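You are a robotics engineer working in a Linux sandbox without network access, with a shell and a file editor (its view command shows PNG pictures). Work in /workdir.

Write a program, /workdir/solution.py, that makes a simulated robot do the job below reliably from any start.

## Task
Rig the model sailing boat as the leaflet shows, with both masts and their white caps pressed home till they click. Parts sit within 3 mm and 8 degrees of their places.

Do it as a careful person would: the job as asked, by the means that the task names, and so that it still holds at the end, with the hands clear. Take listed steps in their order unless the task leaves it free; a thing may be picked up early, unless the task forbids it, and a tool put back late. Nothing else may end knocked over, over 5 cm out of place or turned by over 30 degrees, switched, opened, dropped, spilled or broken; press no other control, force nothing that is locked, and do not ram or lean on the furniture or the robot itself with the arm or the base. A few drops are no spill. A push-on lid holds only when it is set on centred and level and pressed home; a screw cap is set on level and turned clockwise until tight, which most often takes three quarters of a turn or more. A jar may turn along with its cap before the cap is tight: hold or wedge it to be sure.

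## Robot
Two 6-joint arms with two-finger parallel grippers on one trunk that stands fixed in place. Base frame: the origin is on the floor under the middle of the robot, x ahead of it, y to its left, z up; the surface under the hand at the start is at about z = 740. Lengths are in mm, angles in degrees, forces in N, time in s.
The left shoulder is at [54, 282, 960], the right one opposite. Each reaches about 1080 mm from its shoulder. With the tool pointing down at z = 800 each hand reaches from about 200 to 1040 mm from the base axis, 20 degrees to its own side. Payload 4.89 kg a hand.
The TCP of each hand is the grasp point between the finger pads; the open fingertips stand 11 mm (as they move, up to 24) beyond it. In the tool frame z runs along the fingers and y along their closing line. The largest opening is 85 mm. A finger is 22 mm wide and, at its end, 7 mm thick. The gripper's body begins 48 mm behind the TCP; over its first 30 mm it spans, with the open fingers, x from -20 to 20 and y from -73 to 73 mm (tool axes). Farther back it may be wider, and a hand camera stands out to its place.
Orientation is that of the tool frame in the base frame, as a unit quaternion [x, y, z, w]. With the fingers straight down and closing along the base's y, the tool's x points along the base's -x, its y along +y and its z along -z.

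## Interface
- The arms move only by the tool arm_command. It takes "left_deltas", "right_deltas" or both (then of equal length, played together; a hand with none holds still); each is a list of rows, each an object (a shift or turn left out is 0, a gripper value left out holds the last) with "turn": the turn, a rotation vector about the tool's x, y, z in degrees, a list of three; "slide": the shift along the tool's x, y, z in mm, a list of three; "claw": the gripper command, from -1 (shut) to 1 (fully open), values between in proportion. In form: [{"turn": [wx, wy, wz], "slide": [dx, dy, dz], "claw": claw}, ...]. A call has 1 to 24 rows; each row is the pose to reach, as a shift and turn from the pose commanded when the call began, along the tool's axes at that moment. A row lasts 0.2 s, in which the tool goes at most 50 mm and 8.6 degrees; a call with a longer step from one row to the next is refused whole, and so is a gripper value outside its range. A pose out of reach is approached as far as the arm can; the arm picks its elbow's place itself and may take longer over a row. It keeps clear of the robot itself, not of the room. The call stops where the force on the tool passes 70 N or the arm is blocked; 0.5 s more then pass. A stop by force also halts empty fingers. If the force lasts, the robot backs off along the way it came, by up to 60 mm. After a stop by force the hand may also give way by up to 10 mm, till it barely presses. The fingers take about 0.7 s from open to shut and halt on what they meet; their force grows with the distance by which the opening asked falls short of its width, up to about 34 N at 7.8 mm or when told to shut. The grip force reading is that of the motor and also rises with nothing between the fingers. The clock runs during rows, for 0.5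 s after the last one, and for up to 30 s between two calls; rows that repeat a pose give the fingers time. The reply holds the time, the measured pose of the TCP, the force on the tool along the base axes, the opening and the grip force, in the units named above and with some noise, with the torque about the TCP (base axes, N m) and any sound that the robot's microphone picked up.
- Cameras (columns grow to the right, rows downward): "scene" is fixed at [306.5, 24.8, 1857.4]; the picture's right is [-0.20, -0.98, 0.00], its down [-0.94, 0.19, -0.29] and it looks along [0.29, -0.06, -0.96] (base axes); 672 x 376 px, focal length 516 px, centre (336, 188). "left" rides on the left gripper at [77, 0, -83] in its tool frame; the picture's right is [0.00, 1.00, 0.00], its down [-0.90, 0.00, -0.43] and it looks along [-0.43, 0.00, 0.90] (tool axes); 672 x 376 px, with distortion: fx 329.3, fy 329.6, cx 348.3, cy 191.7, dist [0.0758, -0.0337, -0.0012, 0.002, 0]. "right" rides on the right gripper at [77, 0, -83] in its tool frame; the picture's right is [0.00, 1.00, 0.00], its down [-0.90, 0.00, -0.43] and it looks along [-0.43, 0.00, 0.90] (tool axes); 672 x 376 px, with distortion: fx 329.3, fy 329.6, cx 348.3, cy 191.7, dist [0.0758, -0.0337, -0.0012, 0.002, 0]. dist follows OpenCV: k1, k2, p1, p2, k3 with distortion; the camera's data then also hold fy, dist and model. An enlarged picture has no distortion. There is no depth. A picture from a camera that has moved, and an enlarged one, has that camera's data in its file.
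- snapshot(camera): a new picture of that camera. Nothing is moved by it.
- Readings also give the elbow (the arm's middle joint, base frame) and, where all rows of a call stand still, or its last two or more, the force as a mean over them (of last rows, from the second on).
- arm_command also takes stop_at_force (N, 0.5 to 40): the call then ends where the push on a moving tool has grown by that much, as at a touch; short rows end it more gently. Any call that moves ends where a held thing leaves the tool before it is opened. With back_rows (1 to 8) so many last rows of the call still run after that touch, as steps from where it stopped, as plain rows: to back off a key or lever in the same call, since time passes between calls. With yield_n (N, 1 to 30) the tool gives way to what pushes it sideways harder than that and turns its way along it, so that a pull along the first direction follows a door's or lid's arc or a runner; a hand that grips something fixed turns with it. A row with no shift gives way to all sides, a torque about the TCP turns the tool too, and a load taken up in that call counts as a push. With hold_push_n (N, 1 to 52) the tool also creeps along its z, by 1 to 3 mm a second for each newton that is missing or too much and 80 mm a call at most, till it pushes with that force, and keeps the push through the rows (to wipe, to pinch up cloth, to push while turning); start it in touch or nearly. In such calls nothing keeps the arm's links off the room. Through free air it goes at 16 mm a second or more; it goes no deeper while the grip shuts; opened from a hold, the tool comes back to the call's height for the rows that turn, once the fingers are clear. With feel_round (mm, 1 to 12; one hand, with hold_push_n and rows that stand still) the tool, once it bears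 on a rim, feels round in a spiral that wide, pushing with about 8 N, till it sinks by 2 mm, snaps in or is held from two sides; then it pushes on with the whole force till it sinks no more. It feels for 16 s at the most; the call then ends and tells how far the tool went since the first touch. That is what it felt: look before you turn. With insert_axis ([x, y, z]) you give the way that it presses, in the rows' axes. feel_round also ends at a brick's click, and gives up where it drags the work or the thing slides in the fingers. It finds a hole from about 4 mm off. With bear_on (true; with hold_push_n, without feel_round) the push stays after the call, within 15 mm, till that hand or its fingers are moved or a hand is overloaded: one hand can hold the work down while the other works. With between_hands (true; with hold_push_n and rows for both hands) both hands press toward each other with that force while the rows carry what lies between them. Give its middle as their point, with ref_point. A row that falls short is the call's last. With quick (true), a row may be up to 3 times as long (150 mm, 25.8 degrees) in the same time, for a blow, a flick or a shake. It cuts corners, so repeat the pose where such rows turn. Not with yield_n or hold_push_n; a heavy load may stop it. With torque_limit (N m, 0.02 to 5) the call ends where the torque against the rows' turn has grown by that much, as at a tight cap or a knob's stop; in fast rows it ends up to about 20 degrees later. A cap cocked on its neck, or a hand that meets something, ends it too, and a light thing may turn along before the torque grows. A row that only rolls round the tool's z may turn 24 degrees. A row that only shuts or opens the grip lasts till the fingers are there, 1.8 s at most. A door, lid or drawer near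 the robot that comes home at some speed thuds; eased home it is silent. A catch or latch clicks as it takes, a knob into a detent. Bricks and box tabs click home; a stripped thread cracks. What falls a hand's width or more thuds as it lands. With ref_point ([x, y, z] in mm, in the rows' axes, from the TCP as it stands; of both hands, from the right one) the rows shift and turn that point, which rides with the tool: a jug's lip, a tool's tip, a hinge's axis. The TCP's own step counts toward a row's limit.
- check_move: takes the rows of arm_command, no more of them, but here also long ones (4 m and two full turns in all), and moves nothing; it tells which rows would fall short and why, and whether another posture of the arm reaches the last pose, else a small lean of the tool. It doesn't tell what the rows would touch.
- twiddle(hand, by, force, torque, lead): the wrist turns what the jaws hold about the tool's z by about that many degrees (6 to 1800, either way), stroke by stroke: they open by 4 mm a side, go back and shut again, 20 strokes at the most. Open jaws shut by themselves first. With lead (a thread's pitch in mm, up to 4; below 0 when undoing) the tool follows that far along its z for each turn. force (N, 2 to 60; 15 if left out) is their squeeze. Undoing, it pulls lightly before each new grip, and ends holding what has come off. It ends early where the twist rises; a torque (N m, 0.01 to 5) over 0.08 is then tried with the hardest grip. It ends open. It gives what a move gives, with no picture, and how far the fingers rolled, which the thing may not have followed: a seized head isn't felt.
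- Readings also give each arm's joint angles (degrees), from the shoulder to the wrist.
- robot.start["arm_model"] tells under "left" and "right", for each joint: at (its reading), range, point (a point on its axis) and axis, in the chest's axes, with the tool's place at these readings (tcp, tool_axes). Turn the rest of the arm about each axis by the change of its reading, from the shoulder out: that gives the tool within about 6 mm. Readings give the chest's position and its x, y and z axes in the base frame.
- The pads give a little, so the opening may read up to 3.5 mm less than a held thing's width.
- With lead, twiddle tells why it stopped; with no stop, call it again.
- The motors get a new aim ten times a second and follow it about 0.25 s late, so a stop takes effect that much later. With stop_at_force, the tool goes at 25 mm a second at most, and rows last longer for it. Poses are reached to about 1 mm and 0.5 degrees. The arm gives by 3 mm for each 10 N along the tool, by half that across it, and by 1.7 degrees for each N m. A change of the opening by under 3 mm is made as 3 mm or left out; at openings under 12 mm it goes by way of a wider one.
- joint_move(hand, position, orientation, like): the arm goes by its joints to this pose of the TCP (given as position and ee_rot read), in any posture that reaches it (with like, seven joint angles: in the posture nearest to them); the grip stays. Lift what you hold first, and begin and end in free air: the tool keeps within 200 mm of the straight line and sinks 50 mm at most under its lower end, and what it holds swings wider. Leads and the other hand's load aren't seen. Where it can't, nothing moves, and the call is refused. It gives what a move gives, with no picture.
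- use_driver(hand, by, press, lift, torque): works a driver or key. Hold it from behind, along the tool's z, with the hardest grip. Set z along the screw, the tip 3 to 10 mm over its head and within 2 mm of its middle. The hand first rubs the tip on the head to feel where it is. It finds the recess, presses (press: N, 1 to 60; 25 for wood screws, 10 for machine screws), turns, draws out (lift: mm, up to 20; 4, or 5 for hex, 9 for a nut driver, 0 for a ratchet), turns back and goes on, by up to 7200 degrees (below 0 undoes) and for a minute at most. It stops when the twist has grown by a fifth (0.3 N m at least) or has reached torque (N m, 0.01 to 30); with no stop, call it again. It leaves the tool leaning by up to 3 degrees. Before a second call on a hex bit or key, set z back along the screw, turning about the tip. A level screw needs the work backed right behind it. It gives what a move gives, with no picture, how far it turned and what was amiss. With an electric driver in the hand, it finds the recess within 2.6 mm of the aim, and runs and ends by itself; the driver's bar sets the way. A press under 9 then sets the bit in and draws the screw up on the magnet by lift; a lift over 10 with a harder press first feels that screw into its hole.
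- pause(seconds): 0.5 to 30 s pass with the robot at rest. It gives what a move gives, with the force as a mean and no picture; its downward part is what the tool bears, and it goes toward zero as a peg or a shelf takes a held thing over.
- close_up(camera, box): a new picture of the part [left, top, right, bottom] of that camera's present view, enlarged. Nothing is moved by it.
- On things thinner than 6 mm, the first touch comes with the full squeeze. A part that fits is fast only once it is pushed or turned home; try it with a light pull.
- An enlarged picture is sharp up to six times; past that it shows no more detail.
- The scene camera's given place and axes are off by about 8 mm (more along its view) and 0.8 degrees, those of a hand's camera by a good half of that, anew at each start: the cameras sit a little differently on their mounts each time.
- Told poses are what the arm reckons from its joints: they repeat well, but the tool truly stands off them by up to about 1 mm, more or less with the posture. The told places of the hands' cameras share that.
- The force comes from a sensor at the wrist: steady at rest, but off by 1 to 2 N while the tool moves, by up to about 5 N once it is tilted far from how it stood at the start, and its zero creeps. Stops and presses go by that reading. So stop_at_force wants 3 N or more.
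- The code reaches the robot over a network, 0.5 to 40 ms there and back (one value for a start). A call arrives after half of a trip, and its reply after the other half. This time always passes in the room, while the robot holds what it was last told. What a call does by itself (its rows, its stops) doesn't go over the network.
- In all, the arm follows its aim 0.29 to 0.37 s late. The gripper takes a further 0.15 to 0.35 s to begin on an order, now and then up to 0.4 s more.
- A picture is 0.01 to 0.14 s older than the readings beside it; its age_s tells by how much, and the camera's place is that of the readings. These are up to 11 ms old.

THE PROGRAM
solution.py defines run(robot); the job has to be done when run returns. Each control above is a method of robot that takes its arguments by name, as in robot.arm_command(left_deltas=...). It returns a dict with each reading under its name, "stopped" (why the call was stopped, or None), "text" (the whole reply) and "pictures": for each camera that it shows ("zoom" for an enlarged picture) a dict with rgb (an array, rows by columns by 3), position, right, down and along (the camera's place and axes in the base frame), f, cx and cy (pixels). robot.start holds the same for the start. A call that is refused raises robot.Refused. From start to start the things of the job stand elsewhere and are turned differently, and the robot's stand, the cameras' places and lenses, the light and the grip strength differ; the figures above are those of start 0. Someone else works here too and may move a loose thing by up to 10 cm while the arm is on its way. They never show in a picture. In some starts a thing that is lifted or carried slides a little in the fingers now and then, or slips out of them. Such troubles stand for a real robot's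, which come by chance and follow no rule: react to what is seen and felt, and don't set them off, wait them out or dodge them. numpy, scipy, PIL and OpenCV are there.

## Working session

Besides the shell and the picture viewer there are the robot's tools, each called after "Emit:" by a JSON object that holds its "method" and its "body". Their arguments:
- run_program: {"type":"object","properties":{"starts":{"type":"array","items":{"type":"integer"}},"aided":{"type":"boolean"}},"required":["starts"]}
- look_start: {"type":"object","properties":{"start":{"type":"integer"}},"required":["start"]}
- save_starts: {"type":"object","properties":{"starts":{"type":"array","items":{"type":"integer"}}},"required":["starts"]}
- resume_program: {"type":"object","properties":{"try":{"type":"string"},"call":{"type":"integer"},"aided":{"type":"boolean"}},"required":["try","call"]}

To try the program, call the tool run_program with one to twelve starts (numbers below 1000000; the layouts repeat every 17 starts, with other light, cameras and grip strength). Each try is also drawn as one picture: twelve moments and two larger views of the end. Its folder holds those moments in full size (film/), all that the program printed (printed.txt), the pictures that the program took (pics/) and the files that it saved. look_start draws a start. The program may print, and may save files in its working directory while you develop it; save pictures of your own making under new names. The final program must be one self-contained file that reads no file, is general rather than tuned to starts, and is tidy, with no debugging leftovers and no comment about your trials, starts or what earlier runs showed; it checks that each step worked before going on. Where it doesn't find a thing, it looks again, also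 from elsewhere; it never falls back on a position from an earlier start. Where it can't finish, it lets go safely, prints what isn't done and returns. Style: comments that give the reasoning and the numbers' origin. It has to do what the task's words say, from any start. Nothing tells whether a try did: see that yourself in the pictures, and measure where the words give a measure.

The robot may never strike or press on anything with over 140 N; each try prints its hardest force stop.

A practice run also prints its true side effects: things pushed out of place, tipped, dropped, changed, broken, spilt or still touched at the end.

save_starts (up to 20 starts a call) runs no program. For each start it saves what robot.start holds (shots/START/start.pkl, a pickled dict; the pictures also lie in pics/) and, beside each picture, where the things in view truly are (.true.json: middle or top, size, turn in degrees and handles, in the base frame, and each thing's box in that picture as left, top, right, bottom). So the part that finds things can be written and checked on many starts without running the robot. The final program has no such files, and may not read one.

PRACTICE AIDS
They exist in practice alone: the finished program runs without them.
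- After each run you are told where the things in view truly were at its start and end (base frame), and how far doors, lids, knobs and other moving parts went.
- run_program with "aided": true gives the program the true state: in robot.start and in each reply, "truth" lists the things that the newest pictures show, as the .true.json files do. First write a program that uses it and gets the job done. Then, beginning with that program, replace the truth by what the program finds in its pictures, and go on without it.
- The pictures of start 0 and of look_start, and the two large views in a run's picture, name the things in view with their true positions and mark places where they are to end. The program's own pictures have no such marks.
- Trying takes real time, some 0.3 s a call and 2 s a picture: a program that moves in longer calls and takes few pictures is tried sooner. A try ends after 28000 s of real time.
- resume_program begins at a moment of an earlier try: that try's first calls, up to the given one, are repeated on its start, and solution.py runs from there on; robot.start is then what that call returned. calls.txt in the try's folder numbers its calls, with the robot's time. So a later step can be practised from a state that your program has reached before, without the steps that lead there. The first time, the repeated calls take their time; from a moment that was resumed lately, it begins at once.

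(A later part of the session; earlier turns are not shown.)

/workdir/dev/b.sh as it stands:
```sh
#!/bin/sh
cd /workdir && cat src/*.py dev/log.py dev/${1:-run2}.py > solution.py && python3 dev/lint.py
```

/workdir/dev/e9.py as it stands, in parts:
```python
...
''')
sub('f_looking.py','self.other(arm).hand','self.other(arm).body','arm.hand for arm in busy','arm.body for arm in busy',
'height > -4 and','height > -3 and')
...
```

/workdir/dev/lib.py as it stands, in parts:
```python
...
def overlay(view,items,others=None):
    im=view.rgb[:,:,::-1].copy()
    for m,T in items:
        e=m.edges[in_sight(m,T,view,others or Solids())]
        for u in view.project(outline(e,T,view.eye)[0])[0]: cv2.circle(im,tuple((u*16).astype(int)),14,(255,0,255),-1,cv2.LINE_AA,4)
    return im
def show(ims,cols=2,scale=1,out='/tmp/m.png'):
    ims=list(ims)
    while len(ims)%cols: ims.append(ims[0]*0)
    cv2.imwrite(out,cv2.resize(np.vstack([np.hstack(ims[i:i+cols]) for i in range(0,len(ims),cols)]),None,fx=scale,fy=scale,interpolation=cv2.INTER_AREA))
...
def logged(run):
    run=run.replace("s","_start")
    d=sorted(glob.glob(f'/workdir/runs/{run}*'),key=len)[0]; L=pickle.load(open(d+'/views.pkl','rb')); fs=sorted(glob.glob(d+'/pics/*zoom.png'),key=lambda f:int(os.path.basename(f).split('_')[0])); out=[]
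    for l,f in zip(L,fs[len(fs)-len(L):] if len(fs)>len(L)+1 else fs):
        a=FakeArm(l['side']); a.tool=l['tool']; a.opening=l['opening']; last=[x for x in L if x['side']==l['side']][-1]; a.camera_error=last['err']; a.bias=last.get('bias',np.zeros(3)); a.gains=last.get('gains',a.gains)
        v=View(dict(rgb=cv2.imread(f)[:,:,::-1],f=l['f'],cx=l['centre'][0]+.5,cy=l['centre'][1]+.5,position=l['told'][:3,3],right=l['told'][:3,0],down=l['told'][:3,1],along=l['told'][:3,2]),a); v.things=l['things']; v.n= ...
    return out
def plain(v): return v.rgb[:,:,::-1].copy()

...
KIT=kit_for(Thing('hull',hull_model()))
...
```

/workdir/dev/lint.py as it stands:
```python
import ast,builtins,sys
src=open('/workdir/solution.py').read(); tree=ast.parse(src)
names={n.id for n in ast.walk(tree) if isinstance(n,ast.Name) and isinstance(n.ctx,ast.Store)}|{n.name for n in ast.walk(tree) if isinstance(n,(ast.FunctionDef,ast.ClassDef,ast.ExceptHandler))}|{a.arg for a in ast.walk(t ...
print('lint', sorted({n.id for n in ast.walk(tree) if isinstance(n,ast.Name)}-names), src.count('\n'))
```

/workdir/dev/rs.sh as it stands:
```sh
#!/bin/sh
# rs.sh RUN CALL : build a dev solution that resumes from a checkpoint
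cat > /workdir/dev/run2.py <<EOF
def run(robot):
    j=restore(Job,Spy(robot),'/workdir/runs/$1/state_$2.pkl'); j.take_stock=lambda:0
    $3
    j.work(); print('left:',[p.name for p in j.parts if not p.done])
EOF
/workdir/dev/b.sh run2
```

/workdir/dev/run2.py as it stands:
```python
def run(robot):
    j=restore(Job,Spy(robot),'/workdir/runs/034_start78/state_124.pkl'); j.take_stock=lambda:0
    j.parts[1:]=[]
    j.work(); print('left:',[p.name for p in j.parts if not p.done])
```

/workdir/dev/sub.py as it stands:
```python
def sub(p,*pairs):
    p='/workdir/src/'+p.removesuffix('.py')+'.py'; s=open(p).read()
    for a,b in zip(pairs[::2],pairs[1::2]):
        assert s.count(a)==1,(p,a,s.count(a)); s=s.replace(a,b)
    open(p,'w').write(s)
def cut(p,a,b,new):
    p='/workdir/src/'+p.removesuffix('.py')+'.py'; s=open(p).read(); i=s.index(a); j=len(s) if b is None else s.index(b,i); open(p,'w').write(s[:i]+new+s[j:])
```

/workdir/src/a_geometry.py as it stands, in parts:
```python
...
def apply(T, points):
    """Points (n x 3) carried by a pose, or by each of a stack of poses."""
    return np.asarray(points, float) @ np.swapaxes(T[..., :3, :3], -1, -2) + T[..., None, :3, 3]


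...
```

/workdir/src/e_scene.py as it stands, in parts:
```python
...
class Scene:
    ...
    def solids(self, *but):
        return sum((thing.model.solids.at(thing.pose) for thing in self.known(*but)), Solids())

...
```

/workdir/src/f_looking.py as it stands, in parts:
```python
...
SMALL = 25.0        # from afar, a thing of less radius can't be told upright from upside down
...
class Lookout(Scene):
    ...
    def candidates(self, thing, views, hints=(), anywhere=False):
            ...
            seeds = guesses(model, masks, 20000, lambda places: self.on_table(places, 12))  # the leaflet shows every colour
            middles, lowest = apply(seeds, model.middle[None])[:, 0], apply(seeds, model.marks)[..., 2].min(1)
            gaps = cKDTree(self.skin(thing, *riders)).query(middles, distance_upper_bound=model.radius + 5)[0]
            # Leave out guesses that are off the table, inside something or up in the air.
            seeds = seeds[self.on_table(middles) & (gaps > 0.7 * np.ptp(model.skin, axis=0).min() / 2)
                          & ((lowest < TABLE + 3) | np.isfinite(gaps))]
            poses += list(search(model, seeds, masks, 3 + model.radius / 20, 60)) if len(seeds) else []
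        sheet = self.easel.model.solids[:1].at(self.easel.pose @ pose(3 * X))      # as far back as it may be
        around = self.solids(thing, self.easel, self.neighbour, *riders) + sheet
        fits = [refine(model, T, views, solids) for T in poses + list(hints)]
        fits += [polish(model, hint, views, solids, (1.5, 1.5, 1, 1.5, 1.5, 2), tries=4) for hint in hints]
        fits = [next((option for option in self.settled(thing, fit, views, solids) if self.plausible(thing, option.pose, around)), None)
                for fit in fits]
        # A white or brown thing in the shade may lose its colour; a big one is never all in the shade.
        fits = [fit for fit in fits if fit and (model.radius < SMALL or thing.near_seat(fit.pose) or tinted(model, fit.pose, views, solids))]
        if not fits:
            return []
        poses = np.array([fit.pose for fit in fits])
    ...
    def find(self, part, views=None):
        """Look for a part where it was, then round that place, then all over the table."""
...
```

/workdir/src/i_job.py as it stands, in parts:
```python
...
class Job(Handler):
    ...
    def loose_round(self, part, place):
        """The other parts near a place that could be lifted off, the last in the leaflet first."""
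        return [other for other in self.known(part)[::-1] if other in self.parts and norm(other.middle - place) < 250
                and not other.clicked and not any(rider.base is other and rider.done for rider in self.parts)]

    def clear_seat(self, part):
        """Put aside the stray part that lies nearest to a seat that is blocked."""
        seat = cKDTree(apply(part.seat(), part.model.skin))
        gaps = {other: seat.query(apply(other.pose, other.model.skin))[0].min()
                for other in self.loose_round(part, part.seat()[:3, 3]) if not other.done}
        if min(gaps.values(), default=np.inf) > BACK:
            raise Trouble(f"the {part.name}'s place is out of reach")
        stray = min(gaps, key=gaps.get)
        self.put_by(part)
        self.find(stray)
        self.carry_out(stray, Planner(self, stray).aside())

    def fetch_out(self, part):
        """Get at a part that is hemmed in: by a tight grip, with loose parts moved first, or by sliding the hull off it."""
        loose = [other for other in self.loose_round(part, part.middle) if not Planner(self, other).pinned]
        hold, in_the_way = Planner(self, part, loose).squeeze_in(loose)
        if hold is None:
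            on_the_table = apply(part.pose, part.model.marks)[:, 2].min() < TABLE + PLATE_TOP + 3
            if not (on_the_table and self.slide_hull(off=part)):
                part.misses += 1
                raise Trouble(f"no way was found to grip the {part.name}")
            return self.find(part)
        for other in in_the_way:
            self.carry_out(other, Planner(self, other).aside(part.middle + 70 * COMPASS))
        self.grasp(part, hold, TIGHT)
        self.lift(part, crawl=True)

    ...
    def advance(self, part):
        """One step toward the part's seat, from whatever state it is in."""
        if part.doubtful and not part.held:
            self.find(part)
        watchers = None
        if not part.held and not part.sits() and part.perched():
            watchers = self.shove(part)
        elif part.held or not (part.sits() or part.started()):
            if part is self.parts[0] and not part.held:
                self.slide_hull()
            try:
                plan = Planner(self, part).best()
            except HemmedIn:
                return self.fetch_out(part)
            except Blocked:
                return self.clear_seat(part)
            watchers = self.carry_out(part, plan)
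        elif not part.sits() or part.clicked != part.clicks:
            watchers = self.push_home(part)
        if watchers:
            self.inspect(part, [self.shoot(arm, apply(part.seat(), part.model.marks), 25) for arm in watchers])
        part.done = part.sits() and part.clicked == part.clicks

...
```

```bash
cd /workdir; dev/b.sh run3; cat dev/run3.py
```

```text
lint [] 2634
_run = run
def run(robot): _run(Spy(robot))
```

Emit:
{"method": "run_program", "body": {"starts": [80,81,82,83,84,85,86,87,88,89,90,95]}}

```text
start 80: the program ran to its end; ended at 1116 s after 597 calls; force stops 0; side effects: none; picture: runs/037_start80/film.png
truly, at the start (base frame, mm): model boat hull middle [662.0, 24.0, 790.0], turned -92.0 degrees; hiking pole middle [821.0, 460.0, 763.0], turned -94.0 degrees; hiking pole middle [816.0, 418.0, 763.0], turned -90.0 degrees; hiking pole middle [816.0, 386.0, 763.0], turned -90.0 degrees; hiking pole middle [816.0, 354.0, 763.0], turned -90.0 degrees; hiking pole middle [816.0, 322.0, 763.0], turned -90.0 degrees; hiking pole middle [816.0, 290.0, 763.0], turned -90.0 degrees; thwart middle [862.0, 196.0, 761.0], turned -92.0 degrees; thwart middle [865.0, 145.0, 761.0], turned -90.0 degrees; thwart middle [865.0, 59.0, 757.0], turned -86.0 degrees; water keg middle [785.0, 157.0, 758.0], turned 123.0 degrees; water keg middle [783.0, 108.0, 758.0], turned -15.0 degrees; name board middle [865.0, -115.0, 764.0], turned -90.0 degrees; steering oar middle [620.0, -334.0, 782.0], turned -90.0 degrees; mainsail middle [927.0, -320.0, 750.0], turned 160.0 degrees; foresail middle [839.0, -451.0, 757.0], turned 124.0 degrees
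truly, at the end (base frame, mm): model boat hull middle [662.0, 24.0, 790.0], turned -92.0 degrees; hiking pole middle [700.0, 154.0, 830.0], turned -92.0 degrees; hiking pole middle [697.0, 122.0, 830.0], turned -92.0 degrees; hiking pole middle [693.0, 90.0, 830.0], turned -92.0 degrees; hiking pole middle [692.0, 58.0, 830.0], turned -92.0 degrees; hiking pole middle [691.0, 26.0, 830.0], turned -92.0 degrees; hiking pole middle [691.0, -6.0, 830.0], turned -92.0 degrees; thwart middle [662.0, -126.0, 828.0], turned -92.0 degrees; thwart middle [665.0, -41.0, 828.0], turned -92.0 degrees; thwart middle [675.0, 230.0, 828.0], turned -92.0 degrees; water keg middle [673.0, 189.0, 821.0], turned 128.0 degrees; water keg middle [663.0, -83.0, 821.0], turned -118.0 degrees; name board middle [600.0, 27.0, 776.0], turned -92.0 degrees; steering oar middle [677.0, 282.0, 832.0], turned -92.0 degrees; mainsail middle [632.0, 20.0, 905.0], turned -92.0 degrees; foresail middle [640.0, -87.0, 890.0], turned -92.0 degrees
The boat is rigged.

start 81: the program ran to its end; ended at 1132 s after 609 calls; force stops 0; side effects: none; picture: runs/037_start81/film.png
truly, at the start (base frame, mm): model boat hull middle [603.0, 43.0, 790.0], turned -91.0 degrees; hiking pole middle [766.0, 450.0, 763.0], turned -90.0 degrees; hiking pole middle [766.0, 418.0, 763.0], turned -90.0 degrees; hiking pole middle [766.0, 386.0, 763.0], turned -90.0 degrees; hiking pole middle [766.0, 354.0, 763.0], turned -90.0 degrees; hiking pole middle [766.0, 322.0, 763.0], turned -90.0 degrees; hiking pole middle [771.0, 280.0, 763.0], turned -90.0 degrees; thwart middle [815.0, 201.0, 761.0], turned -90.0 degrees; thwart middle [813.0, 158.0, 761.0], turned -91.0 degrees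; thwart middle [815.0, 89.0, 761.0], turned -90.0 degrees; water keg middle [848.0, -135.0, 766.0], turned 5.0 degrees; water keg middle [745.0, 109.0, 758.0], turned 68.0 degrees; name board middle [815.0, -115.0, 764.0], turned -90.0 degrees; steering oar middle [570.0, -334.0, 782.0], turned -90.0 degrees; mainsail middle [848.0, -320.0, 750.0], turned 166.0 degrees; foresail middle [764.0, -461.0, 746.0], turned 128.0 degrees
truly, at the end (base frame, mm): model boat hull middle [603.0, 43.0, 790.0], turned -91.0 degrees; hiking pole middle [638.0, 173.0, 830.0], turned -91.0 degrees; hiking pole middle [634.0, 141.0, 830.0], turned -90.0 degrees; hiking pole middle [634.0, 109.0, 830.0], turned -91.0 degrees; hiking pole middle [632.0, 77.0, 830.0], turned -91.0 degrees; hiking pole middle [632.0, 45.0, 830.0], turned -90.0 degrees; hiking pole middle [633.0, 14.0, 830.0], turned -90.0 degrees; thwart middle [607.0, -107.0, 828.0], turned -91.0 degrees; thwart middle [608.0, -21.0, 828.0], turned -91.0 degrees; thwart middle [610.0, 249.0, 828.0], turned -91.0 degrees; water keg middle [609.0, 209.0, 821.0], turned 23.0 degrees; water keg middle [607.0, -64.0, 821.0], turned 72.0 degrees; name board middle [542.0, 44.0, 776.0], turned -91.0 degrees; steering oar middle [610.0, 301.0, 832.0], turned -91.0 degrees; mainsail middle [574.0, 39.0, 905.0], turned -91.0 degrees; foresail middle [586.0, -68.0, 890.0], turned -92.0 degrees
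advance: the fingers missed the foresail's cap
The boat is rigged.

start 82: the program ran to its end; ended at 1080 s after 579 calls; force stops 0; side effects: none; picture: runs/037_start82/film.png
truly, at the start (base frame, mm): model boat hull middle [568.0, -90.0, 790.0], turned -89.0 degrees; hiking pole middle [702.0, 359.0, 763.0], turned -87.0 degrees; hiking pole middle [716.0, 318.0, 763.0], turned -90.0 degrees; hiking pole middle [716.0, 286.0, 763.0], turned -90.0 degrees; hiking pole middle [716.0, 254.0, 763.0], turned -90.0 degrees; hiking pole middle [716.0, 222.0, 763.0], turned -90.0 degrees; hiking pole middle [716.0, 190.0, 763.0], turned -90.0 degrees; thwart middle [765.0, 101.0, 761.0], turned -90.0 degrees; thwart middle [764.0, 35.0, 761.0], turned -88.0 degrees; thwart middle [765.0, -11.0, 761.0], turned -90.0 degrees; water keg middle [694.0, -208.0, 758.0], turned 122.0 degrees; water keg middle [678.0, -366.0, 758.0], turned -116.0 degrees; name board middle [765.0, -215.0, 764.0], turned -90.0 degrees; steering oar middle [520.0, -434.0, 782.0], turned -90.0 degrees; mainsail middle [860.0, -497.0, 747.0], turned -110.0 degrees; foresail middle [473.0, -472.0, 748.0], turned -106.0 degrees
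truly, at the end (base frame, mm): model boat hull middle [568.0, -90.0, 790.0], turned -89.0 degrees; hiking pole middle [598.0, 42.0, 830.0], turned -88.0 degrees; hiking pole middle [596.0, 10.0, 830.0], turned -88.0 degrees; hiking pole middle [595.0, -23.0, 830.0], turned -88.0 degrees; hiking pole middle [595.0, -55.0, 830.0], turned -88.0 degrees; hiking pole middle [596.0, -87.0, 830.0], turned -88.0 degrees; hiking pole middle [599.0, -118.0, 830.0], turned -88.0 degrees; thwart middle [576.0, -239.0, 828.0], turned -89.0 degrees; thwart middle [574.0, -154.0, 828.0], turned -89.0 degrees; thwart middle [567.0, 116.0, 828.0], turned -89.0 degrees; water keg middle [576.0, -197.0, 821.0], turned 51.0 degrees; water keg middle [569.0, 76.0, 821.0], turned 104.0 degrees; name board middle [506.0, -90.0, 776.0], turned -89.0 degrees; steering oar middle [566.0, 168.0, 832.0], turned -89.0 degrees; mainsail middle [539.0, -95.0, 905.0], turned -89.0 degrees; foresail middle [554.0, -201.0, 890.0], turned -90.0 degrees
The boat is rigged.

start 83: the program ran to its end; ended at 2740 s after 1348 calls; force stops 0; side effects: none; picture: runs/037_start83/film.png
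truly, at the start (base frame, mm): model boat hull middle [531.0, 72.0, 790.0], turned -89.0 degrees; hiking pole middle [716.0, 450.0, 763.0], turned -90.0 degrees; hiking pole middle [716.0, 418.0, 763.0], turned -90.0 degrees; hiking pole middle [716.0, 386.0, 763.0], turned -90.0 degrees; hiking pole middle [716.0, 354.0, 763.0], turned -90.0 degrees; hiking pole middle [716.0, 322.0, 763.0], turned -90.0 degrees; hiking pole middle [716.0, 290.0, 763.0], turned -90.0 degrees; thwart middle [770.0, 174.0, 761.0], turned -93.0 degrees; thwart middle [763.0, 131.0, 761.0], turned -91.0 degrees; thwart middle [765.0, 89.0, 761.0], turned -90.0 degrees; water keg middle [645.0, -47.0, 758.0], turned -136.0 degrees; water keg middle [837.0, -298.0, 758.0], turned -109.0 degrees; name board middle [765.0, -115.0, 764.0], turned -90.0 degrees; steering oar middle [520.0, -334.0, 782.0], turned -90.0 degrees; mainsail middle [733.0, -323.0, 851.0], turned -90.0 degrees; foresail middle [606.0, -345.0, 837.0], turned -90.0 degrees
truly, at the end (base frame, mm): model boat hull middle [531.0, 72.0, 790.0], turned -89.0 degrees; hiking pole middle [562.0, 205.0, 830.0], turned -88.0 degrees; hiking pole middle [560.0, 172.0, 830.0], turned -88.0 degrees; hiking pole middle [559.0, 140.0, 830.0], turned -88.0 degrees; hiking pole middle [558.0, 108.0, 830.0], turned -88.0 degrees; hiking pole middle [559.0, 76.0, 830.0], turned -88.0 degrees; hiking pole middle [562.0, 43.0, 830.0], turned -88.0 degrees; thwart middle [539.0, -76.0, 828.0], turned -89.0 degrees; thwart middle [537.0, 8.0, 828.0], turned -89.0 degrees; thwart middle [531.0, 279.0, 828.0], turned -89.0 degrees; water keg middle [538.0, -35.0, 821.0], turned -24.0 degrees; water keg middle [532.0, 238.0, 821.0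], turned -139.0 degrees; name board middle [661.0, -2.0, 743.0], turned -127.0 degrees; steering oar middle [530.0, 330.0, 832.0], turned -89.0 degrees; mainsail middle [502.0, 67.0, 905.0], turned -89.0 degrees; foresail middle [516.0, -39.0, 890.0], turned -89.0 degrees
advance: the right arm was stopped on its way
advance: the forward keg is not where it was
advance: the forward keg is not where it was
advance: the forward keg is not where it was
advance: the forward keg is not where it was
advance: the forward keg is not where it was
advance: the forward keg is not where it was
advance: the forward keg is not where it was
advance: the forward keg is not where it was
advance: the name board was not found
advance: the name board was not found
advance: the name board was not found
advance: the forward keg is not where it was
advance: the forward keg is not where it was
advance: the forward keg is not where it was
advance: the forward keg is not where it was
advance: the forward keg is not where it was
Not done: name board

start 84: the program ran to its end; ended at 1008 s after 554 calls; force stops 0; side effects: none; picture: runs/037_start84/film.png
truly, at the start (base frame, mm): model boat hull middle [608.0, 27.0, 790.0], turned -90.0 degrees; hiking pole middle [766.0, 450.0, 763.0], turned -90.0 degrees; hiking pole middle [766.0, 418.0, 763.0], turned -90.0 degrees; hiking pole middle [766.0, 386.0, 763.0], turned -90.0 degrees; hiking pole middle [766.0, 354.0, 763.0], turned -90.0 degrees; hiking pole middle [766.0, 322.0, 763.0], turned -90.0 degrees; hiking pole middle [766.0, 290.0, 763.0], turned -90.0 degrees; thwart middle [817.0, 194.0, 761.0], turned -79.0 degrees; thwart middle [815.0, 145.0, 761.0], turned -90.0 degrees; thwart middle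 [818.0, 84.0, 761.0], turned -89.0 degrees; water keg middle [718.0, -75.0, 758.0], turned -141.0 degrees; water keg middle [726.0, 160.0, 758.0], turned -129.0 degrees; name board middle [815.0, -115.0, 764.0], turned -90.0 degrees; steering oar middle [570.0, -334.0, 782.0], turned -90.0 degrees; mainsail middle [887.0, -305.0, 748.0], turned -33.0 degrees; foresail middle [656.0, -345.0, 837.0], turned -90.0 degrees
truly, at the end (base frame, mm): model boat hull middle [608.0, 27.0, 790.0], turned -90.0 degrees; hiking pole middle [642.0, 157.0, 830.0], turned -91.0 degrees; hiking pole middle [639.0, 126.0, 830.0], turned -89.0 degrees; hiking pole middle [637.0, 93.0, 830.0], turned -90.0 degrees; hiking pole middle [637.0, 62.0, 830.0], turned -90.0 degrees; hiking pole middle [637.0, 30.0, 830.0], turned -90.0 degrees; hiking pole middle [638.0, -2.0, 830.0], turned -89.0 degrees; thwart middle [612.0, -122.0, 828.0], turned -90.0 degrees; thwart middle [613.0, -38.0, 828.0], turned -90.0 degrees; thwart middle [615.0, 233.0, 828.0], turned -90.0 degrees; water keg middle [613.0, -80.0, 821.0], turned 79.0 degrees; water keg middle [613.0, 193.0, 821.0], turned 149.0 degrees; name board middle [547.0, 27.0, 776.0], turned -90.0 degrees; steering oar middle [615.0, 285.0, 832.0], turned -90.0 degrees; mainsail middle [579.0, 22.0, 905.0], turned -91.0 degrees; perch ring middle [478.0, -673.0, 750.0], turned -90.0 degrees
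The boat is rigged.

start 85: the program ran to its end; ended at 1128 s after 604 calls; force stops 0; side effects: none; picture: runs/037_start85/film.png
truly, at the start (base frame, mm): model boat hull middle [575.0, -16.0, 790.0], turned -90.0 degrees; hiking pole middle [716.0, 400.0, 763.0], turned -90.0 degrees; hiking pole middle [716.0, 368.0, 763.0], turned -90.0 degrees; hiking pole middle [716.0, 336.0, 763.0], turned -90.0 degrees; hiking pole middle [716.0, 304.0, 763.0], turned -90.0 degrees; hiking pole middle [716.0, 272.0, 763.0], turned -90.0 degrees; hiking pole middle [716.0, 240.0, 763.0], turned -90.0 degrees; thwart middle [763.0, 146.0, 761.0], turned -85.0 degrees; thwart middle [765.0, 95.0, 761.0], turned -90.0 degrees; thwart middle [762.0, 47.0, 761.0], turned -91.0 degrees; water keg middle [693.0, -142.0, 751.0], turned 88.0 degrees; water keg middle [726.0, -213.0, 766.0], turned 154.0 degrees; name board middle [765.0, -165.0, 764.0], turned -90.0 degrees; steering oar middle [520.0, -384.0, 782.0], turned -90.0 degrees; mainsail middle [777.0, -371.0, 750.0], turned 179.0 degrees; foresail middle [606.0, -395.0, 837.0], turned -90.0 degrees
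truly, at the end (base frame, mm): model boat hull middle [575.0, -16.0, 790.0], turned -90.0 degrees; hiking pole middle [609.0, 114.0, 830.0], turned -90.0 degrees; hiking pole middle [606.0, 83.0, 830.0], turned -90.0 degrees; hiking pole middle [605.0, 51.0, 830.0], turned -90.0 degrees; hiking pole middle [604.0, 18.0, 830.0], turned -91.0 degrees; hiking pole middle [604.0, -12.0, 830.0], turned -89.0 degrees; hiking pole middle [605.0, -45.0, 830.0], turned -90.0 degrees; thwart middle [580.0, -165.0, 828.0], turned -90.0 degrees; thwart middle [580.0, -81.0, 828.0], turned -90.0 degrees; thwart middle [579.0, 191.0, 828.0], turned -90.0 degrees; water keg middle [580.0, -123.0, 821.0], turned -159.0 degrees; water keg middle [579.0, 150.0, 821.0], turned -134.0 degrees; name board middle [513.0, -15.0, 776.0], turned -90.0 degrees; steering oar middle [580.0, 242.0, 832.0], turned -90.0 degrees; mainsail middle [545.0, -21.0, 905.0], turned -90.0 degrees; foresail middle [558.0, -127.0, 890.0], turned -90.0 degrees
advance: the left arm was stopped on its way
The boat is rigged.

start 86: the program ran to its end; ended at 1300 s after 671 calls; force stops 0; side effects: none; picture: runs/037_start86/film.png
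truly, at the start (base frame, mm): model boat hull middle [908.0, -16.0, 790.0], turned 94.0 degrees; hiking pole middle [751.0, -453.0, 763.0], turned 88.0 degrees; hiking pole middle [733.0, -418.0, 763.0], turned 90.0 degrees; hiking pole middle [733.0, -386.0, 763.0], turned 90.0 degrees; hiking pole middle [733.0, -354.0, 763.0], turned 90.0 degrees; hiking pole middle [733.0, -322.0, 763.0], turned 90.0 degrees; hiking pole middle [733.0, -290.0, 763.0], turned 90.0 degrees; thwart middle [687.0, -200.0, 761.0], turned 89.0 degrees; thwart middle [685.0, -145.0, 761.0], turned 90.0 degrees; thwart middle [685.0, -89.0, 761.0], turned 90.0 degrees; water keg middle [780.0, -146.0, 758.0], turned 173.0 degrees; water keg middle [763.0, 247.0, 758.0], turned -26.0 degrees; name board middle [685.0, 115.0, 764.0], turned 90.0 degrees; steering oar middle [930.0, 334.0, 782.0], turned 90.0 degrees; mainsail middle [595.0, 287.0, 746.0], turned -38.0 degrees; foresail middle [732.0, 414.0, 776.0], turned -171.0 degrees
truly, at the end (base frame, mm): model boat hull middle [826.0, 50.0, 790.0], turned 98.0 degrees; hiking pole middle [811.0, -84.0, 830.0], turned 98.0 degrees; hiking pole middle [809.0, -52.0, 830.0], turned 98.0 degrees; hiking pole middle [806.0, -20.0, 830.0], turned 98.0 degrees; hiking pole middle [803.0, 12.0, 830.0], turned 98.0 degrees; hiking pole middle [798.0, 43.0, 830.0], turned 98.0 degrees; hiking pole middle [793.0, 75.0, 830.0], turned 97.0 degrees; thwart middle [801.0, 197.0, 828.0], turned 98.0 degrees; thwart middle [813.0, 113.0, 828.0], turned 98.0 degrees; thwart middle [850.0, -155.0, 828.0], turned 98.0 degrees; water keg middle [807.0, 155.0, 821.0], turned -179.0 degrees; water keg middle [844.0, -115.0, 821.0], turned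 25.0 degrees; name board middle [887.0, 57.0, 776.0], turned 98.0 degrees; steering oar middle [857.0, -206.0, 832.0], turned 98.0 degrees; mainsail middle [856.0, 59.0, 905.0], turned 98.0 degrees; foresail middle [829.0, 163.0, 890.0], turned 98.0 degrees
The boat is rigged.

start 87: the program ran to its end; ended at 1034 s after 551 calls; force stops 0; side effects: none; picture: runs/037_start87/film.png
truly, at the start (base frame, mm): model boat hull middle [627.0, 67.0, 790.0], turned -88.0 degrees; hiking pole middle [791.0, 506.0, 763.0], turned -87.0 degrees; hiking pole middle [766.0, 468.0, 763.0], turned -90.0 degrees; hiking pole middle [766.0, 436.0, 763.0], turned -90.0 degrees; hiking pole middle [766.0, 404.0, 763.0], turned -90.0 degrees; hiking pole middle [766.0, 372.0, 763.0], turned -90.0 degrees; hiking pole middle [766.0, 340.0, 763.0], turned -90.0 degrees; thwart middle [808.0, 242.0, 761.0], turned -90.0 degrees; thwart middle [815.0, 195.0, 761.0], turned -90.0 degrees; thwart middle [815.0, 139.0, 761.0], turned -90.0 degrees; water keg middle [777.0, -26.0, 766.0], turned 104.0 degrees; water keg middle [761.0, -74.0, 758.0], turned 173.0 degrees; name board middle [815.0, -65.0, 764.0], turned -90.0 degrees; steering oar middle [570.0, -284.0, 782.0], turned -90.0 degrees; mainsail middle [867.0, -256.0, 750.0], turned 173.0 degrees; foresail middle [656.0, -295.0, 837.0], turned -90.0 degrees
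truly, at the end (base frame, mm): model boat hull middle [627.0, 67.0, 790.0], turned -88.0 degrees; hiking pole middle [656.0, 200.0, 830.0], turned -87.0 degrees; hiking pole middle [655.0, 167.0, 830.0], turned -89.0 degrees; hiking pole middle [654.0, 135.0, 830.0], turned -88.0 degrees; hiking pole middle [654.0, 104.0, 830.0], turned -89.0 degrees; hiking pole middle [656.0, 72.0, 830.0], turned -89.0 degrees; hiking pole middle [657.0, 40.0, 830.0], turned -88.0 degrees; thwart middle [636.0, -81.0, 828.0], turned -89.0 degrees; thwart middle [633.0, 3.0, 828.0], turned -88.0 degrees; thwart middle [626.0, 274.0, 828.0], turned -88.0 degrees; water keg middle [635.0, -40.0, 821.0], turned -66.0 degrees; water keg middle [627.0, 233.0, 821.0], turned 83.0 degrees; name board middle [565.0, 67.0, 776.0], turned -88.0 degrees; steering oar middle [624.0, 325.0, 832.0], turned -88.0 degrees; mainsail middle [597.0, 62.0, 905.0], turned -89.0 degrees; foresail middle [613.0, -44.0, 890.0], turned -89.0 degrees
The boat is rigged.

start 88: the program ran to its end; ended at 1509 s after 745 calls; force stops 0; side effects: none; picture: runs/037_start88/film.png
truly, at the start (base frame, mm): model boat hull middle [916.0, -92.0, 790.0], turned -80.0 degrees; hiking pole middle [685.0, -508.0, 763.0], turned 93.0 degrees; hiking pole middle [683.0, -468.0, 763.0], turned 90.0 degrees; hiking pole middle [683.0, -436.0, 763.0], turned 90.0 degrees; hiking pole middle [683.0, -404.0, 763.0], turned 90.0 degrees; hiking pole middle [683.0, -372.0, 763.0], turned 90.0 degrees; hiking pole middle [683.0, -340.0, 763.0], turned 90.0 degrees; thwart middle [637.0, -239.0, 761.0], turned 88.0 degrees; thwart middle [635.0, -195.0, 761.0], turned 90.0 degrees; thwart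 middle [633.0, -134.0, 761.0], turned 89.0 degrees; water keg middle [769.0, 146.0, 758.0], turned 6.0 degrees; water keg middle [733.0, -294.0, 758.0], turned -23.0 degrees; name board middle [635.0, 65.0, 764.0], turned 90.0 degrees; steering oar middle [880.0, 284.0, 782.0], turned 90.0 degrees; mainsail middle [667.0, 273.0, 851.0], turned 90.0 degrees; foresail middle [794.0, 295.0, 837.0], turned 90.0 degrees
truly, at the end (base frame, mm): model boat hull middle [847.0, -130.0, 790.0], turned -83.0 degrees; hiking pole middle [864.0, 4.0, 830.0], turned -83.0 degrees; hiking pole middle [865.0, -28.0, 830.0], turned -82.0 degrees; hiking pole middle [867.0, -60.0, 830.0], turned -83.0 degrees; hiking pole middle [871.0, -92.0, 830.0], turned -83.0 degrees; hiking pole middle [876.0, -123.0, 830.0], turned -83.0 degrees; hiking pole middle [881.0, -155.0, 830.0], turned -83.0 degrees; thwart middle [871.0, -277.0, 828.0], turned -83.0 degrees; thwart middle [859.0, -193.0, 828.0], turned 97.0 degrees; thwart middle [826.0, 75.0, 828.0], turned -83.0 degrees; water keg middle [831.0, 35.0, 821.0], turned -21.0 degrees; water keg middle [866.0, -235.0, 821.0], turned 42.0 degrees; name board middle [786.0, -136.0, 776.0], turned -83.0 degrees; steering oar middle [819.0, 126.0, 832.0], turned -83.0 degrees; mainsail middle [818.0, -138.0, 905.0], turned -83.0 degrees; foresail middle [844.0, -243.0, 890.0], turned -83.0 degrees
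advance: the mainsail's cap is not where it was
advance: the right arm was stopped on its way
The boat is rigged.

start 89: the program ran to its end; ended at 1174 s after 616 calls; force stops 0; side effects: none; picture: runs/037_start89/film.png
truly, at the start (base frame, mm): model boat hull middle [527.0, 206.0, 790.0], turned -79.0 degrees; hiking pole middle [788.0, 507.0, 763.0], turned -87.0 degrees; hiking pole middle [766.0, 468.0, 763.0], turned -90.0 degrees; hiking pole middle [766.0, 436.0, 763.0], turned -90.0 degrees; hiking pole middle [766.0, 404.0, 763.0], turned -90.0 degrees; hiking pole middle [766.0, 372.0, 763.0], turned -90.0 degrees; hiking pole middle [766.0, 340.0, 763.0], turned -90.0 degrees; thwart middle [815.0, 251.0, 761.0], turned -90.0 degrees; thwart middle [815.0, 195.0, 761.0], turned -90.0 degrees; thwart middle [817.0, 152.0, 761.0], turned -91.0 degrees; water keg middle [897.0, 352.0, 758.0], turned 106.0 degrees; water keg middle [818.0, 89.0, 766.0], turned 180.0 degrees; name board middle [815.0, -65.0, 764.0], turned -90.0 degrees; steering oar middle [570.0, -284.0, 782.0], turned -90.0 degrees; mainsail middle [888.0, -252.0, 746.0], turned -62.0 degrees; foresail middle [481.0, -139.0, 746.0], turned 0.0 degrees
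truly, at the end (base frame, mm): model boat hull middle [527.0, 206.0, 790.0], turned -78.0 degrees; hiking pole middle [534.0, 341.0, 830.0], turned -78.0 degrees; hiking pole middle [538.0, 309.0, 830.0], turned -78.0 degrees; hiking pole middle [542.0, 278.0, 830.0], turned -78.0 degrees; hiking pole middle [547.0, 247.0, 830.0], turned -78.0 degrees; hiking pole middle [554.0, 215.0, 830.0], turned -79.0 degrees; hiking pole middle [562.0, 184.0, 830.0], turned -78.0 degrees; thwart middle [561.0, 61.0, 828.0], turned -78.0 degrees; thwart middle [545.0, 144.0, 828.0], turned -78.0 degrees; thwart middle [491.0, 410.0, 828.0], turned -78.0 degrees; water keg middle [499.0, 370.0, 821.0], turned -152.0 degrees; water keg middle [553.0, 102.0, 821.0], turned 132.0 degrees; name board middle [466.0, 196.0, 776.0], turned -79.0 degrees; steering oar middle [480.0, 460.0, 832.0], turned -78.0 degrees; mainsail middle [498.0, 196.0, 905.0], turned -79.0 degrees; foresail middle [532.0, 94.0, 890.0], turned -79.0 degrees
advance: the right arm was stopped on its way
The boat is rigged.

start 90: the program ran to its end; ended at 1059 s after 555 calls; force stops 0; side effects: none; picture: runs/037_start90/film.png
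truly, at the start (base frame, mm): model boat hull middle [610.0, 68.0, 790.0], turned -86.0 degrees; hiking pole middle [771.0, 504.0, 763.0], turned -89.0 degrees; hiking pole middle [766.0, 468.0, 763.0], turned -90.0 degrees; hiking pole middle [766.0, 436.0, 763.0], turned -90.0 degrees; hiking pole middle [766.0, 404.0, 763.0], turned -90.0 degrees; hiking pole middle [766.0, 372.0, 763.0], turned -90.0 degrees; hiking pole middle [766.0, 340.0, 763.0], turned -90.0 degrees; thwart middle [813.0, 248.0, 761.0], turned -85.0 degrees; thwart middle [814.0, 187.0, 761.0], turned -90.0 degrees; thwart middle [813.0, 116.0, 759.0], turned -90.0 degrees; water keg middle [960.0, -175.0, 758.0], turned -39.0 degrees; water keg middle [868.0, 41.0, 758.0], turned -104.0 degrees; name board middle [815.0, -65.0, 764.0], turned -90.0 degrees; steering oar middle [570.0, -284.0, 782.0], turned -90.0 degrees; mainsail middle [783.0, -273.0, 851.0], turned -90.0 degrees; foresail middle [656.0, -295.0, 837.0], turned -90.0 degrees
truly, at the end (base frame, mm): model boat hull middle [610.0, 68.0, 790.0], turned -86.0 degrees; hiking pole middle [636.0, 202.0, 830.0], turned -86.0 degrees; hiking pole middle [635.0, 169.0, 830.0], turned -86.0 degrees; hiking pole middle [635.0, 137.0, 830.0], turned -86.0 degrees; hiking pole middle [636.0, 105.0, 830.0], turned -87.0 degrees; hiking pole middle [639.0, 73.0, 830.0], turned -87.0 degrees; hiking pole middle [643.0, 41.0, 830.0], turned -86.0 degrees; thwart middle [625.0, -80.0, 828.0], turned -87.0 degrees; thwart middle [620.0, 5.0, 828.0], turned -86.0 degrees; thwart middle [602.0, 275.0, 828.0], turned -86.0 degrees; water keg middle [622.0, -38.0, 821.0], turned -97.0 degrees; water keg middle [605.0, 234.0, 821.0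], turned -117.0 degrees; name board middle [549.0, 66.0, 776.0], turned -86.0 degrees; steering oar middle [598.0, 326.0, 832.0], turned -86.0 degrees; mainsail middle [581.0, 62.0, 905.0], turned -87.0 degrees; foresail middle [600.0, -44.0, 890.0], turned -87.0 degrees
advance: the name board is not where it was
The boat is rigged.

start 95: the program ran to its end; ended at 1013 s after 555 calls; force stops 0; side effects: none; picture: runs/037_start95/film.png
truly, at the start (base frame, mm): model boat hull middle [675.0, 66.0, 790.0], turned 90.0 degrees; hiking pole middle [533.0, -350.0, 763.0], turned 90.0 degrees; hiking pole middle [533.0, -318.0, 763.0], turned 90.0 degrees; hiking pole middle [533.0, -286.0, 763.0], turned 90.0 degrees; hiking pole middle [533.0, -254.0, 763.0], turned 90.0 degrees; hiking pole middle [533.0, -222.0, 763.0], turned 90.0 degrees; hiking pole middle [533.0, -190.0, 763.0], turned 90.0 degrees; thwart middle [480.0, -91.0, 761.0], turned 94.0 degrees; thwart middle [485.0, -45.0, 761.0], turned 90.0 degrees; thwart middle [484.0, 51.0, 751.0], turned 93.0 degrees; water keg middle [543.0, 200.0, 758.0], turned -30.0 degrees; water keg middle [379.0, 311.0, 758.0], turned -109.0 degrees; name board middle [485.0, 215.0, 764.0], turned 90.0 degrees; steering oar middle [730.0, 434.0, 782.0], turned 90.0 degrees; mainsail middle [496.0, 446.0, 773.0], turned 70.0 degrees; foresail middle [644.0, 445.0, 837.0], turned 90.0 degrees
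truly, at the end (base frame, mm): model boat hull middle [675.0, 66.0, 790.0], turned 90.0 degrees; hiking pole middle [642.0, -65.0, 830.0], turned 90.0 degrees; hiking pole middle [644.0, -33.0, 830.0], turned 90.0 degrees; hiking pole middle [646.0, -1.0, 830.0], turned 90.0 degrees; hiking pole middle [647.0, 31.0, 830.0], turned 90.0 degrees; hiking pole middle [647.0, 63.0, 830.0], turned 90.0 degrees; hiking pole middle [645.0, 95.0, 830.0], turned 90.0 degrees; thwart middle [670.0, 214.0, 828.0], turned 91.0 degrees; thwart middle [670.0, 129.0, 828.0], turned 90.0 degrees; thwart middle [670.0, -141.0, 828.0], turned 90.0 degrees; water keg middle [670.0, 173.0, 821.0], turned -148.0 degrees; water keg middle [670.0, -100.0, 821.0], turned -121.0 degrees; name board middle [737.0, 66.0, 776.0], turned 90.0 degrees; steering oar middle [670.0, -192.0, 832.0], turned 90.0 degrees; mainsail middle [705.0, 70.0, 905.0], turned 90.0 degrees; foresail middle [693.0, 177.0, 890.0], turned 90.0 degrees
The boat is rigged.
```

```bash
cd /workdir; grep -n "stock" runs/037_start83/log.txt; awk '/== stock/{f=1} f' runs/037_start83/log.txt | grep -v "short #" | cut -c1-190 | head -64
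```

```text
38:== stock bias [-0.48 -0.53 -0.15] gains [1.05 1.   1.12] [1.07 1.   1.06] call 78 t=181
== stock bias [-0.48 -0.53 -0.15] gains [1.05 1.   1.12] [1.07 1.   1.06] call 78 t=181
 plan name board cost 8 1s right pt [49.  0. 14.] w6 c0 tilt 0  right pt [49.  0. 14.] w6 c0 tilt 6
  cand name board v40-40  [0.92] [ 766.3 -114.1  764. ] yaw -90.1 tilt 0.0 0.2s
 picked name board #84 o6.0
   #86  [513.4, -5.9, 920.9] F[0.1, 0.0, -0.7] o0.0 the held thing left the tool; the commanded pose is now the 
!! #86 advance: the right arm was stopped on its way
  hull [537.4  73.9 740.4] yaw -88.7 tilt 0.2
== recovered call 95 t=220
  cand name board v44-45  []  0.2s
  cand name board v44-45 any []  1.2s
  cand name board v46-48 any [0.7  0.57 0.58] [ 782.6 -112.9  760.2] yaw 84.3 tilt 71.1 1.5s
  cand name board v49-50  [0.7  0.65 0.52] [ 759.6 -124.7  767.1] yaw -90.0 tilt 0.6 0.6s
  cand name board v49-50 any [0.74 0.7  0.64] [ 759.6 -116.   767. ] yaw -90.0 tilt 0.7 1.6s
  cand name board v51-52  [0.63 0.62 0.51] [ 760.1 -115.7  762.8] yaw -89.9 tilt 0.0 0.9s
  cand name board v51-52 any [0.61 0.62 0.51] [ 769.4 -115.9  769.5] yaw -90.0 tilt 42.2 2.5s
  ink 0.023
  ink 0.014
  cand name board v53-54  [0.67] [670.9  10.2 743.1] yaw -127.0 tilt 90.0 0.7s
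  cand name board v53-54 any [0.67] [670.9  10.2 743.1] yaw -127.0 tilt 90.0 2.6s
  ink 0.262
  ink 0.017
  cand forward keg v55-55  [0.33 0.32 0.11] [640.6 -42.1 759.7] yaw -178.4 tilt 172.2 0.2s
!! #119 advance: the forward keg is not where it was
  hull [537.3  74.2 740.9] yaw -88.7 tilt 0.0
== recovered call 127 t=289
  cand name board v59-60  [0.67] [670.7  10.  743. ] yaw -127.0 tilt 90.0 0.6s
  cand name board v59-60 any [0.67] [670.7  10.  743. ] yaw -127.0 tilt 90.0 2.7s
  ink 0.271
  ink 0.017
  cand forward keg v61-61  [0.4  0.15 0.14] [623.5 -43.8 769.2] yaw -171.5 tilt 159.7 0.2s
!! #133 advance: the forward keg is not where it was
  hull [537.2  74.2 740.5] yaw -88.6 tilt 0.2
== recovered call 141 t=328
  cand name board v65-66  [0.66] [670.3  10.  744.8] yaw -126.9 tilt 86.7 0.6s
  cand name board v65-66 any [0.66] [670.3  10.  744.8] yaw -126.9 tilt 86.7 2.4s
  ink 0.275
  ink 0.017
  cand forward keg v67-67  [0.32 0.32 0.3 ] [640.7 -41.4 759.2] yaw -177.5 tilt 173.5 0.2s
!! #148 advance: the forward keg is not where it was
  hull [537.4  74.  740.6] yaw -88.7 tilt 0.0
== recovered call 156 t=370
  cand name board v71-72  [0.63] [670.7  10.  743.1] yaw -127.0 tilt 90.0 0.7s
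  cand name board v71-72 any [0.63] [670.7  10.  743.1] yaw -127.0 tilt 90.0 2.8s
  ink 0.262
  ink 0.017
  cand forward keg v73-73  [0.34 0.1 ] [640.2 -42.7 760. ] yaw 179.5 tilt 172.6 0.2s
!! #163 advance: the forward keg is not where it was
  hull [537.3  74.2 740.6] yaw -88.7 tilt 0.1
== recovered call 171 t=415
  cand name board v77-78  [0.69] [670.5   9.8 742.8] yaw -127.0 tilt 90.1 0.5s
  cand name board v77-78 any [0.69] [670.5   9.8 742.8] yaw -127.0 tilt 90.1 2.4s
  ink 0.268
  ink 0.017
  cand forward keg v79-79  [0.33 0.29 0.15] [625.7 -39.7 757.3] yaw -175.0 tilt 164.0 0.2s
!! #178 advance: the forward keg is not where it was
  hull [537.2  74.1 740.5] yaw -88.7 tilt 0.2
== recovered call 186 t=456
  cand name board v83-84  [0.64] [670.8  10.  743.3] yaw -127.0 tilt 90.0 0.5s
  cand name board v83-84 any [0.64] [670.8  10.  743.3] yaw -127.0 tilt 90.0 2.5s
  ink 0.270
  ink 0.018
  cand forward keg v85-85  [0.34 0.3  0.11] [640.4 -41.8 759.8] yaw -176.4 tilt 173.5 0.2s
!! #193 advance: the forward keg is not where it was
  hull [537.2  74.3 740.3] yaw -88.6 tilt 0.1
```

```bash
cd /workdir; awk '/#223|#224/{f=1} f' runs/037_start83/log.txt | grep -v "short #\|hull \[" | cut -c1-130 | grep -n "name board\|ink\|!!" | head -34; cd dev; cat > q.py <<'E'
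from lib import *
V=logged('037s83')
b=KIT[0].model
show([overlay(V[i],[(b,V[55].things['name board'])]) for i in (53,54)]+[plain(V[55]),plain(V[48])],2,0.8)
E
python3 q.py
```

```text
(no output)
```

View /tmp/m.png

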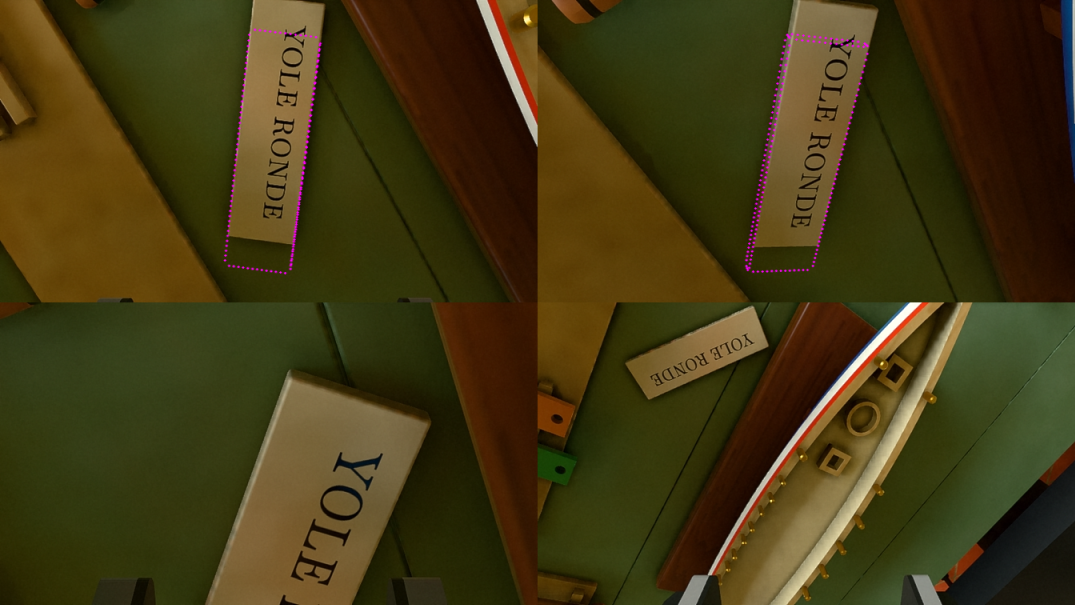

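```bash
cd /workdir/dev; cat > e.py <<'E'
from sub import *
sub('f_looking','''        around = self.solids(thing, self.easel, self.neighbour, *riders) + sheet
''','''        # What has dropped may lie where it knocked a keg or a cap away.
        light = [part for part in self.parts if part.carrier is None and part.model.radius < SMALL and part.model is not model]
        around = self.solids(thing, self.easel, self.neighbour, *riders, *light) + sheet
''')
sub('i_job','''    def clear_seat(self, part):
''','''    def find_again(self, part):
        """Look for a part that is not where it was, and for the loose ones next to it, which it may have knocked."""
        self.find(part)
        skin = cKDTree(apply(part.pose, part.model.skin))
        for other in self.loose_round(part, part.middle):
            if other.carrier is None and skin.query(apply(other.pose, other.model.skin))[0].min() < 40:
                with contextlib.suppress(Trouble):
                    self.find(other)

    def clear_seat(self, part):
''','''        for other in in_the_way:
''','''        for other in in_the_way:
            self.find(other)
''','''        if part.doubtful and not part.held:
            self.find(part)
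        watchers = None
''','''        if part.doubtful and not part.held:
            self.find_again(part)
        watchers = None
''')
E
python3 e.py; cd ..; sed -n 150,288p src/g_planning.py | grep -n "def squeeze_in" -A24; dev/rs.sh 037_start83 95 "j.next_part=lambda f=j.next_part: None if j.parts[2].done else f()"
```

```text
104:    def squeeze_in(self, loose):
105-        """A hold with little slack and no room above, and the loose parts that have to go for it, as few as may be."""
106-        def hinders(points, a, g):
107-            tool, opening = self.part.pose @ self.tools[g], self.grips[g].width + 2 * TIGHT
108-            way_out = backed(raised(tool, CRAWL), steps(10, BACK, 5)) @ inverse(self.tools[g])
109-            return np.inf if self.snags(way_out, points) else room(self.scene, self.arms[a], tool, opening, points, CRAWL)
110-
111-        def in_the_way(a, g):
112-            return [other for other in loose if hinders(apply(other.pose, other.model.skin), a, g) > REGRASP]
113-
114-        def extra(a, g):
115-            cost = self.grip_cost(g) or hinders(self.points, a, g)
116-            return cost + (np.isfinite(cost) and 3 * REGRASP * len(in_the_way(a, g)))
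117-
118-        for _, index in ranked(self.picks, extra, 3000):
119-            return self.hold(*index), in_the_way(*index)
120-        return None, []
121-
122-    def best(self):
123-        if self.roofed(self.landings[0]):
124-            raise Blocked(f"something lies over the {self.part.name}'s place")
125-        plans = [self.direct()]
126-        if not plans[0] or plans[0].cost > REGRASP + 10:
127-            good = np.where(self.places < self.places.min() + 14, self.places, np.inf)
128-            gives = self.assorted(self.picks, self.pick_cost)
lint [] 2648
```

Emit:
{"method": "resume_program", "body": {"try": "037_start83", "call": 95}}

```text
start 83: the program ran to its end; ended at 586 s after 168 calls; force stops 0; side effects: none; picture: runs/038_start83/film.png
truly, at the start (base frame, mm): model boat hull middle [531.0, 72.0, 790.0], turned -89.0 degrees; hiking pole middle [716.0, 450.0, 763.0], turned -90.0 degrees; hiking pole middle [716.0, 418.0, 763.0], turned -90.0 degrees; hiking pole middle [716.0, 386.0, 763.0], turned -90.0 degrees; hiking pole middle [716.0, 354.0, 763.0], turned -90.0 degrees; hiking pole middle [716.0, 322.0, 763.0], turned -90.0 degrees; hiking pole middle [716.0, 290.0, 763.0], turned -90.0 degrees; thwart middle [770.0, 174.0, 761.0], turned -93.0 degrees; thwart middle [763.0, 131.0, 761.0], turned -91.0 degrees; thwart middle [765.0, 89.0, 761.0], turned -90.0 degrees; water keg middle [645.0, -47.0, 758.0], turned -136.0 degrees; water keg middle [837.0, -298.0, 758.0], turned -109.0 degrees; name board middle [765.0, -115.0, 764.0], turned -90.0 degrees; steering oar middle [520.0, -334.0, 782.0], turned -90.0 degrees; mainsail middle [733.0, -323.0, 851.0], turned -90.0 degrees; foresail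 middle [606.0, -345.0, 837.0], turned -90.0 degrees
truly, at the end (base frame, mm): model boat hull middle [531.0, 72.0, 790.0], turned -89.0 degrees; hiking pole middle [716.0, 450.0, 763.0], turned -90.0 degrees; hiking pole middle [716.0, 418.0, 763.0], turned -90.0 degrees; hiking pole middle [716.0, 386.0, 763.0], turned -90.0 degrees; hiking pole middle [716.0, 354.0, 763.0], turned -90.0 degrees; hiking pole middle [716.0, 322.0, 763.0], turned -90.0 degrees; hiking pole middle [716.0, 290.0, 763.0], turned -90.0 degrees; thwart middle [770.0, 174.0, 761.0], turned -93.0 degrees; thwart middle [763.0, 131.0, 761.0], turned -91.0 degrees; thwart middle [765.0, 89.0, 761.0], turned -90.0 degrees; water keg middle [538.0, -34.0, 821.0], turned 35.0 degrees; water keg middle [532.0, 239.0, 821.0], turned -20.0 degrees; name board middle [469.0, 71.0, 776.0], turned 91.0 degrees; steering oar middle [520.0, -334.0, 782.0], turned -90.0 degrees; mainsail middle [733.0, -323.0, 851.0], turned -90.0 degrees; foresail middle [606.0, -345.0, 837.0], turned -90.0 degrees
left: ['orange thwart', 'green thwart', 'yellow thwart', 'pole 1', 'pole 2', 'pole 3', 'pole 4', 'pole 5', 'pole 6', 'steering oar', 'mainsail', 'foresail', "mainsail's cap", "foresail's cap"]
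```

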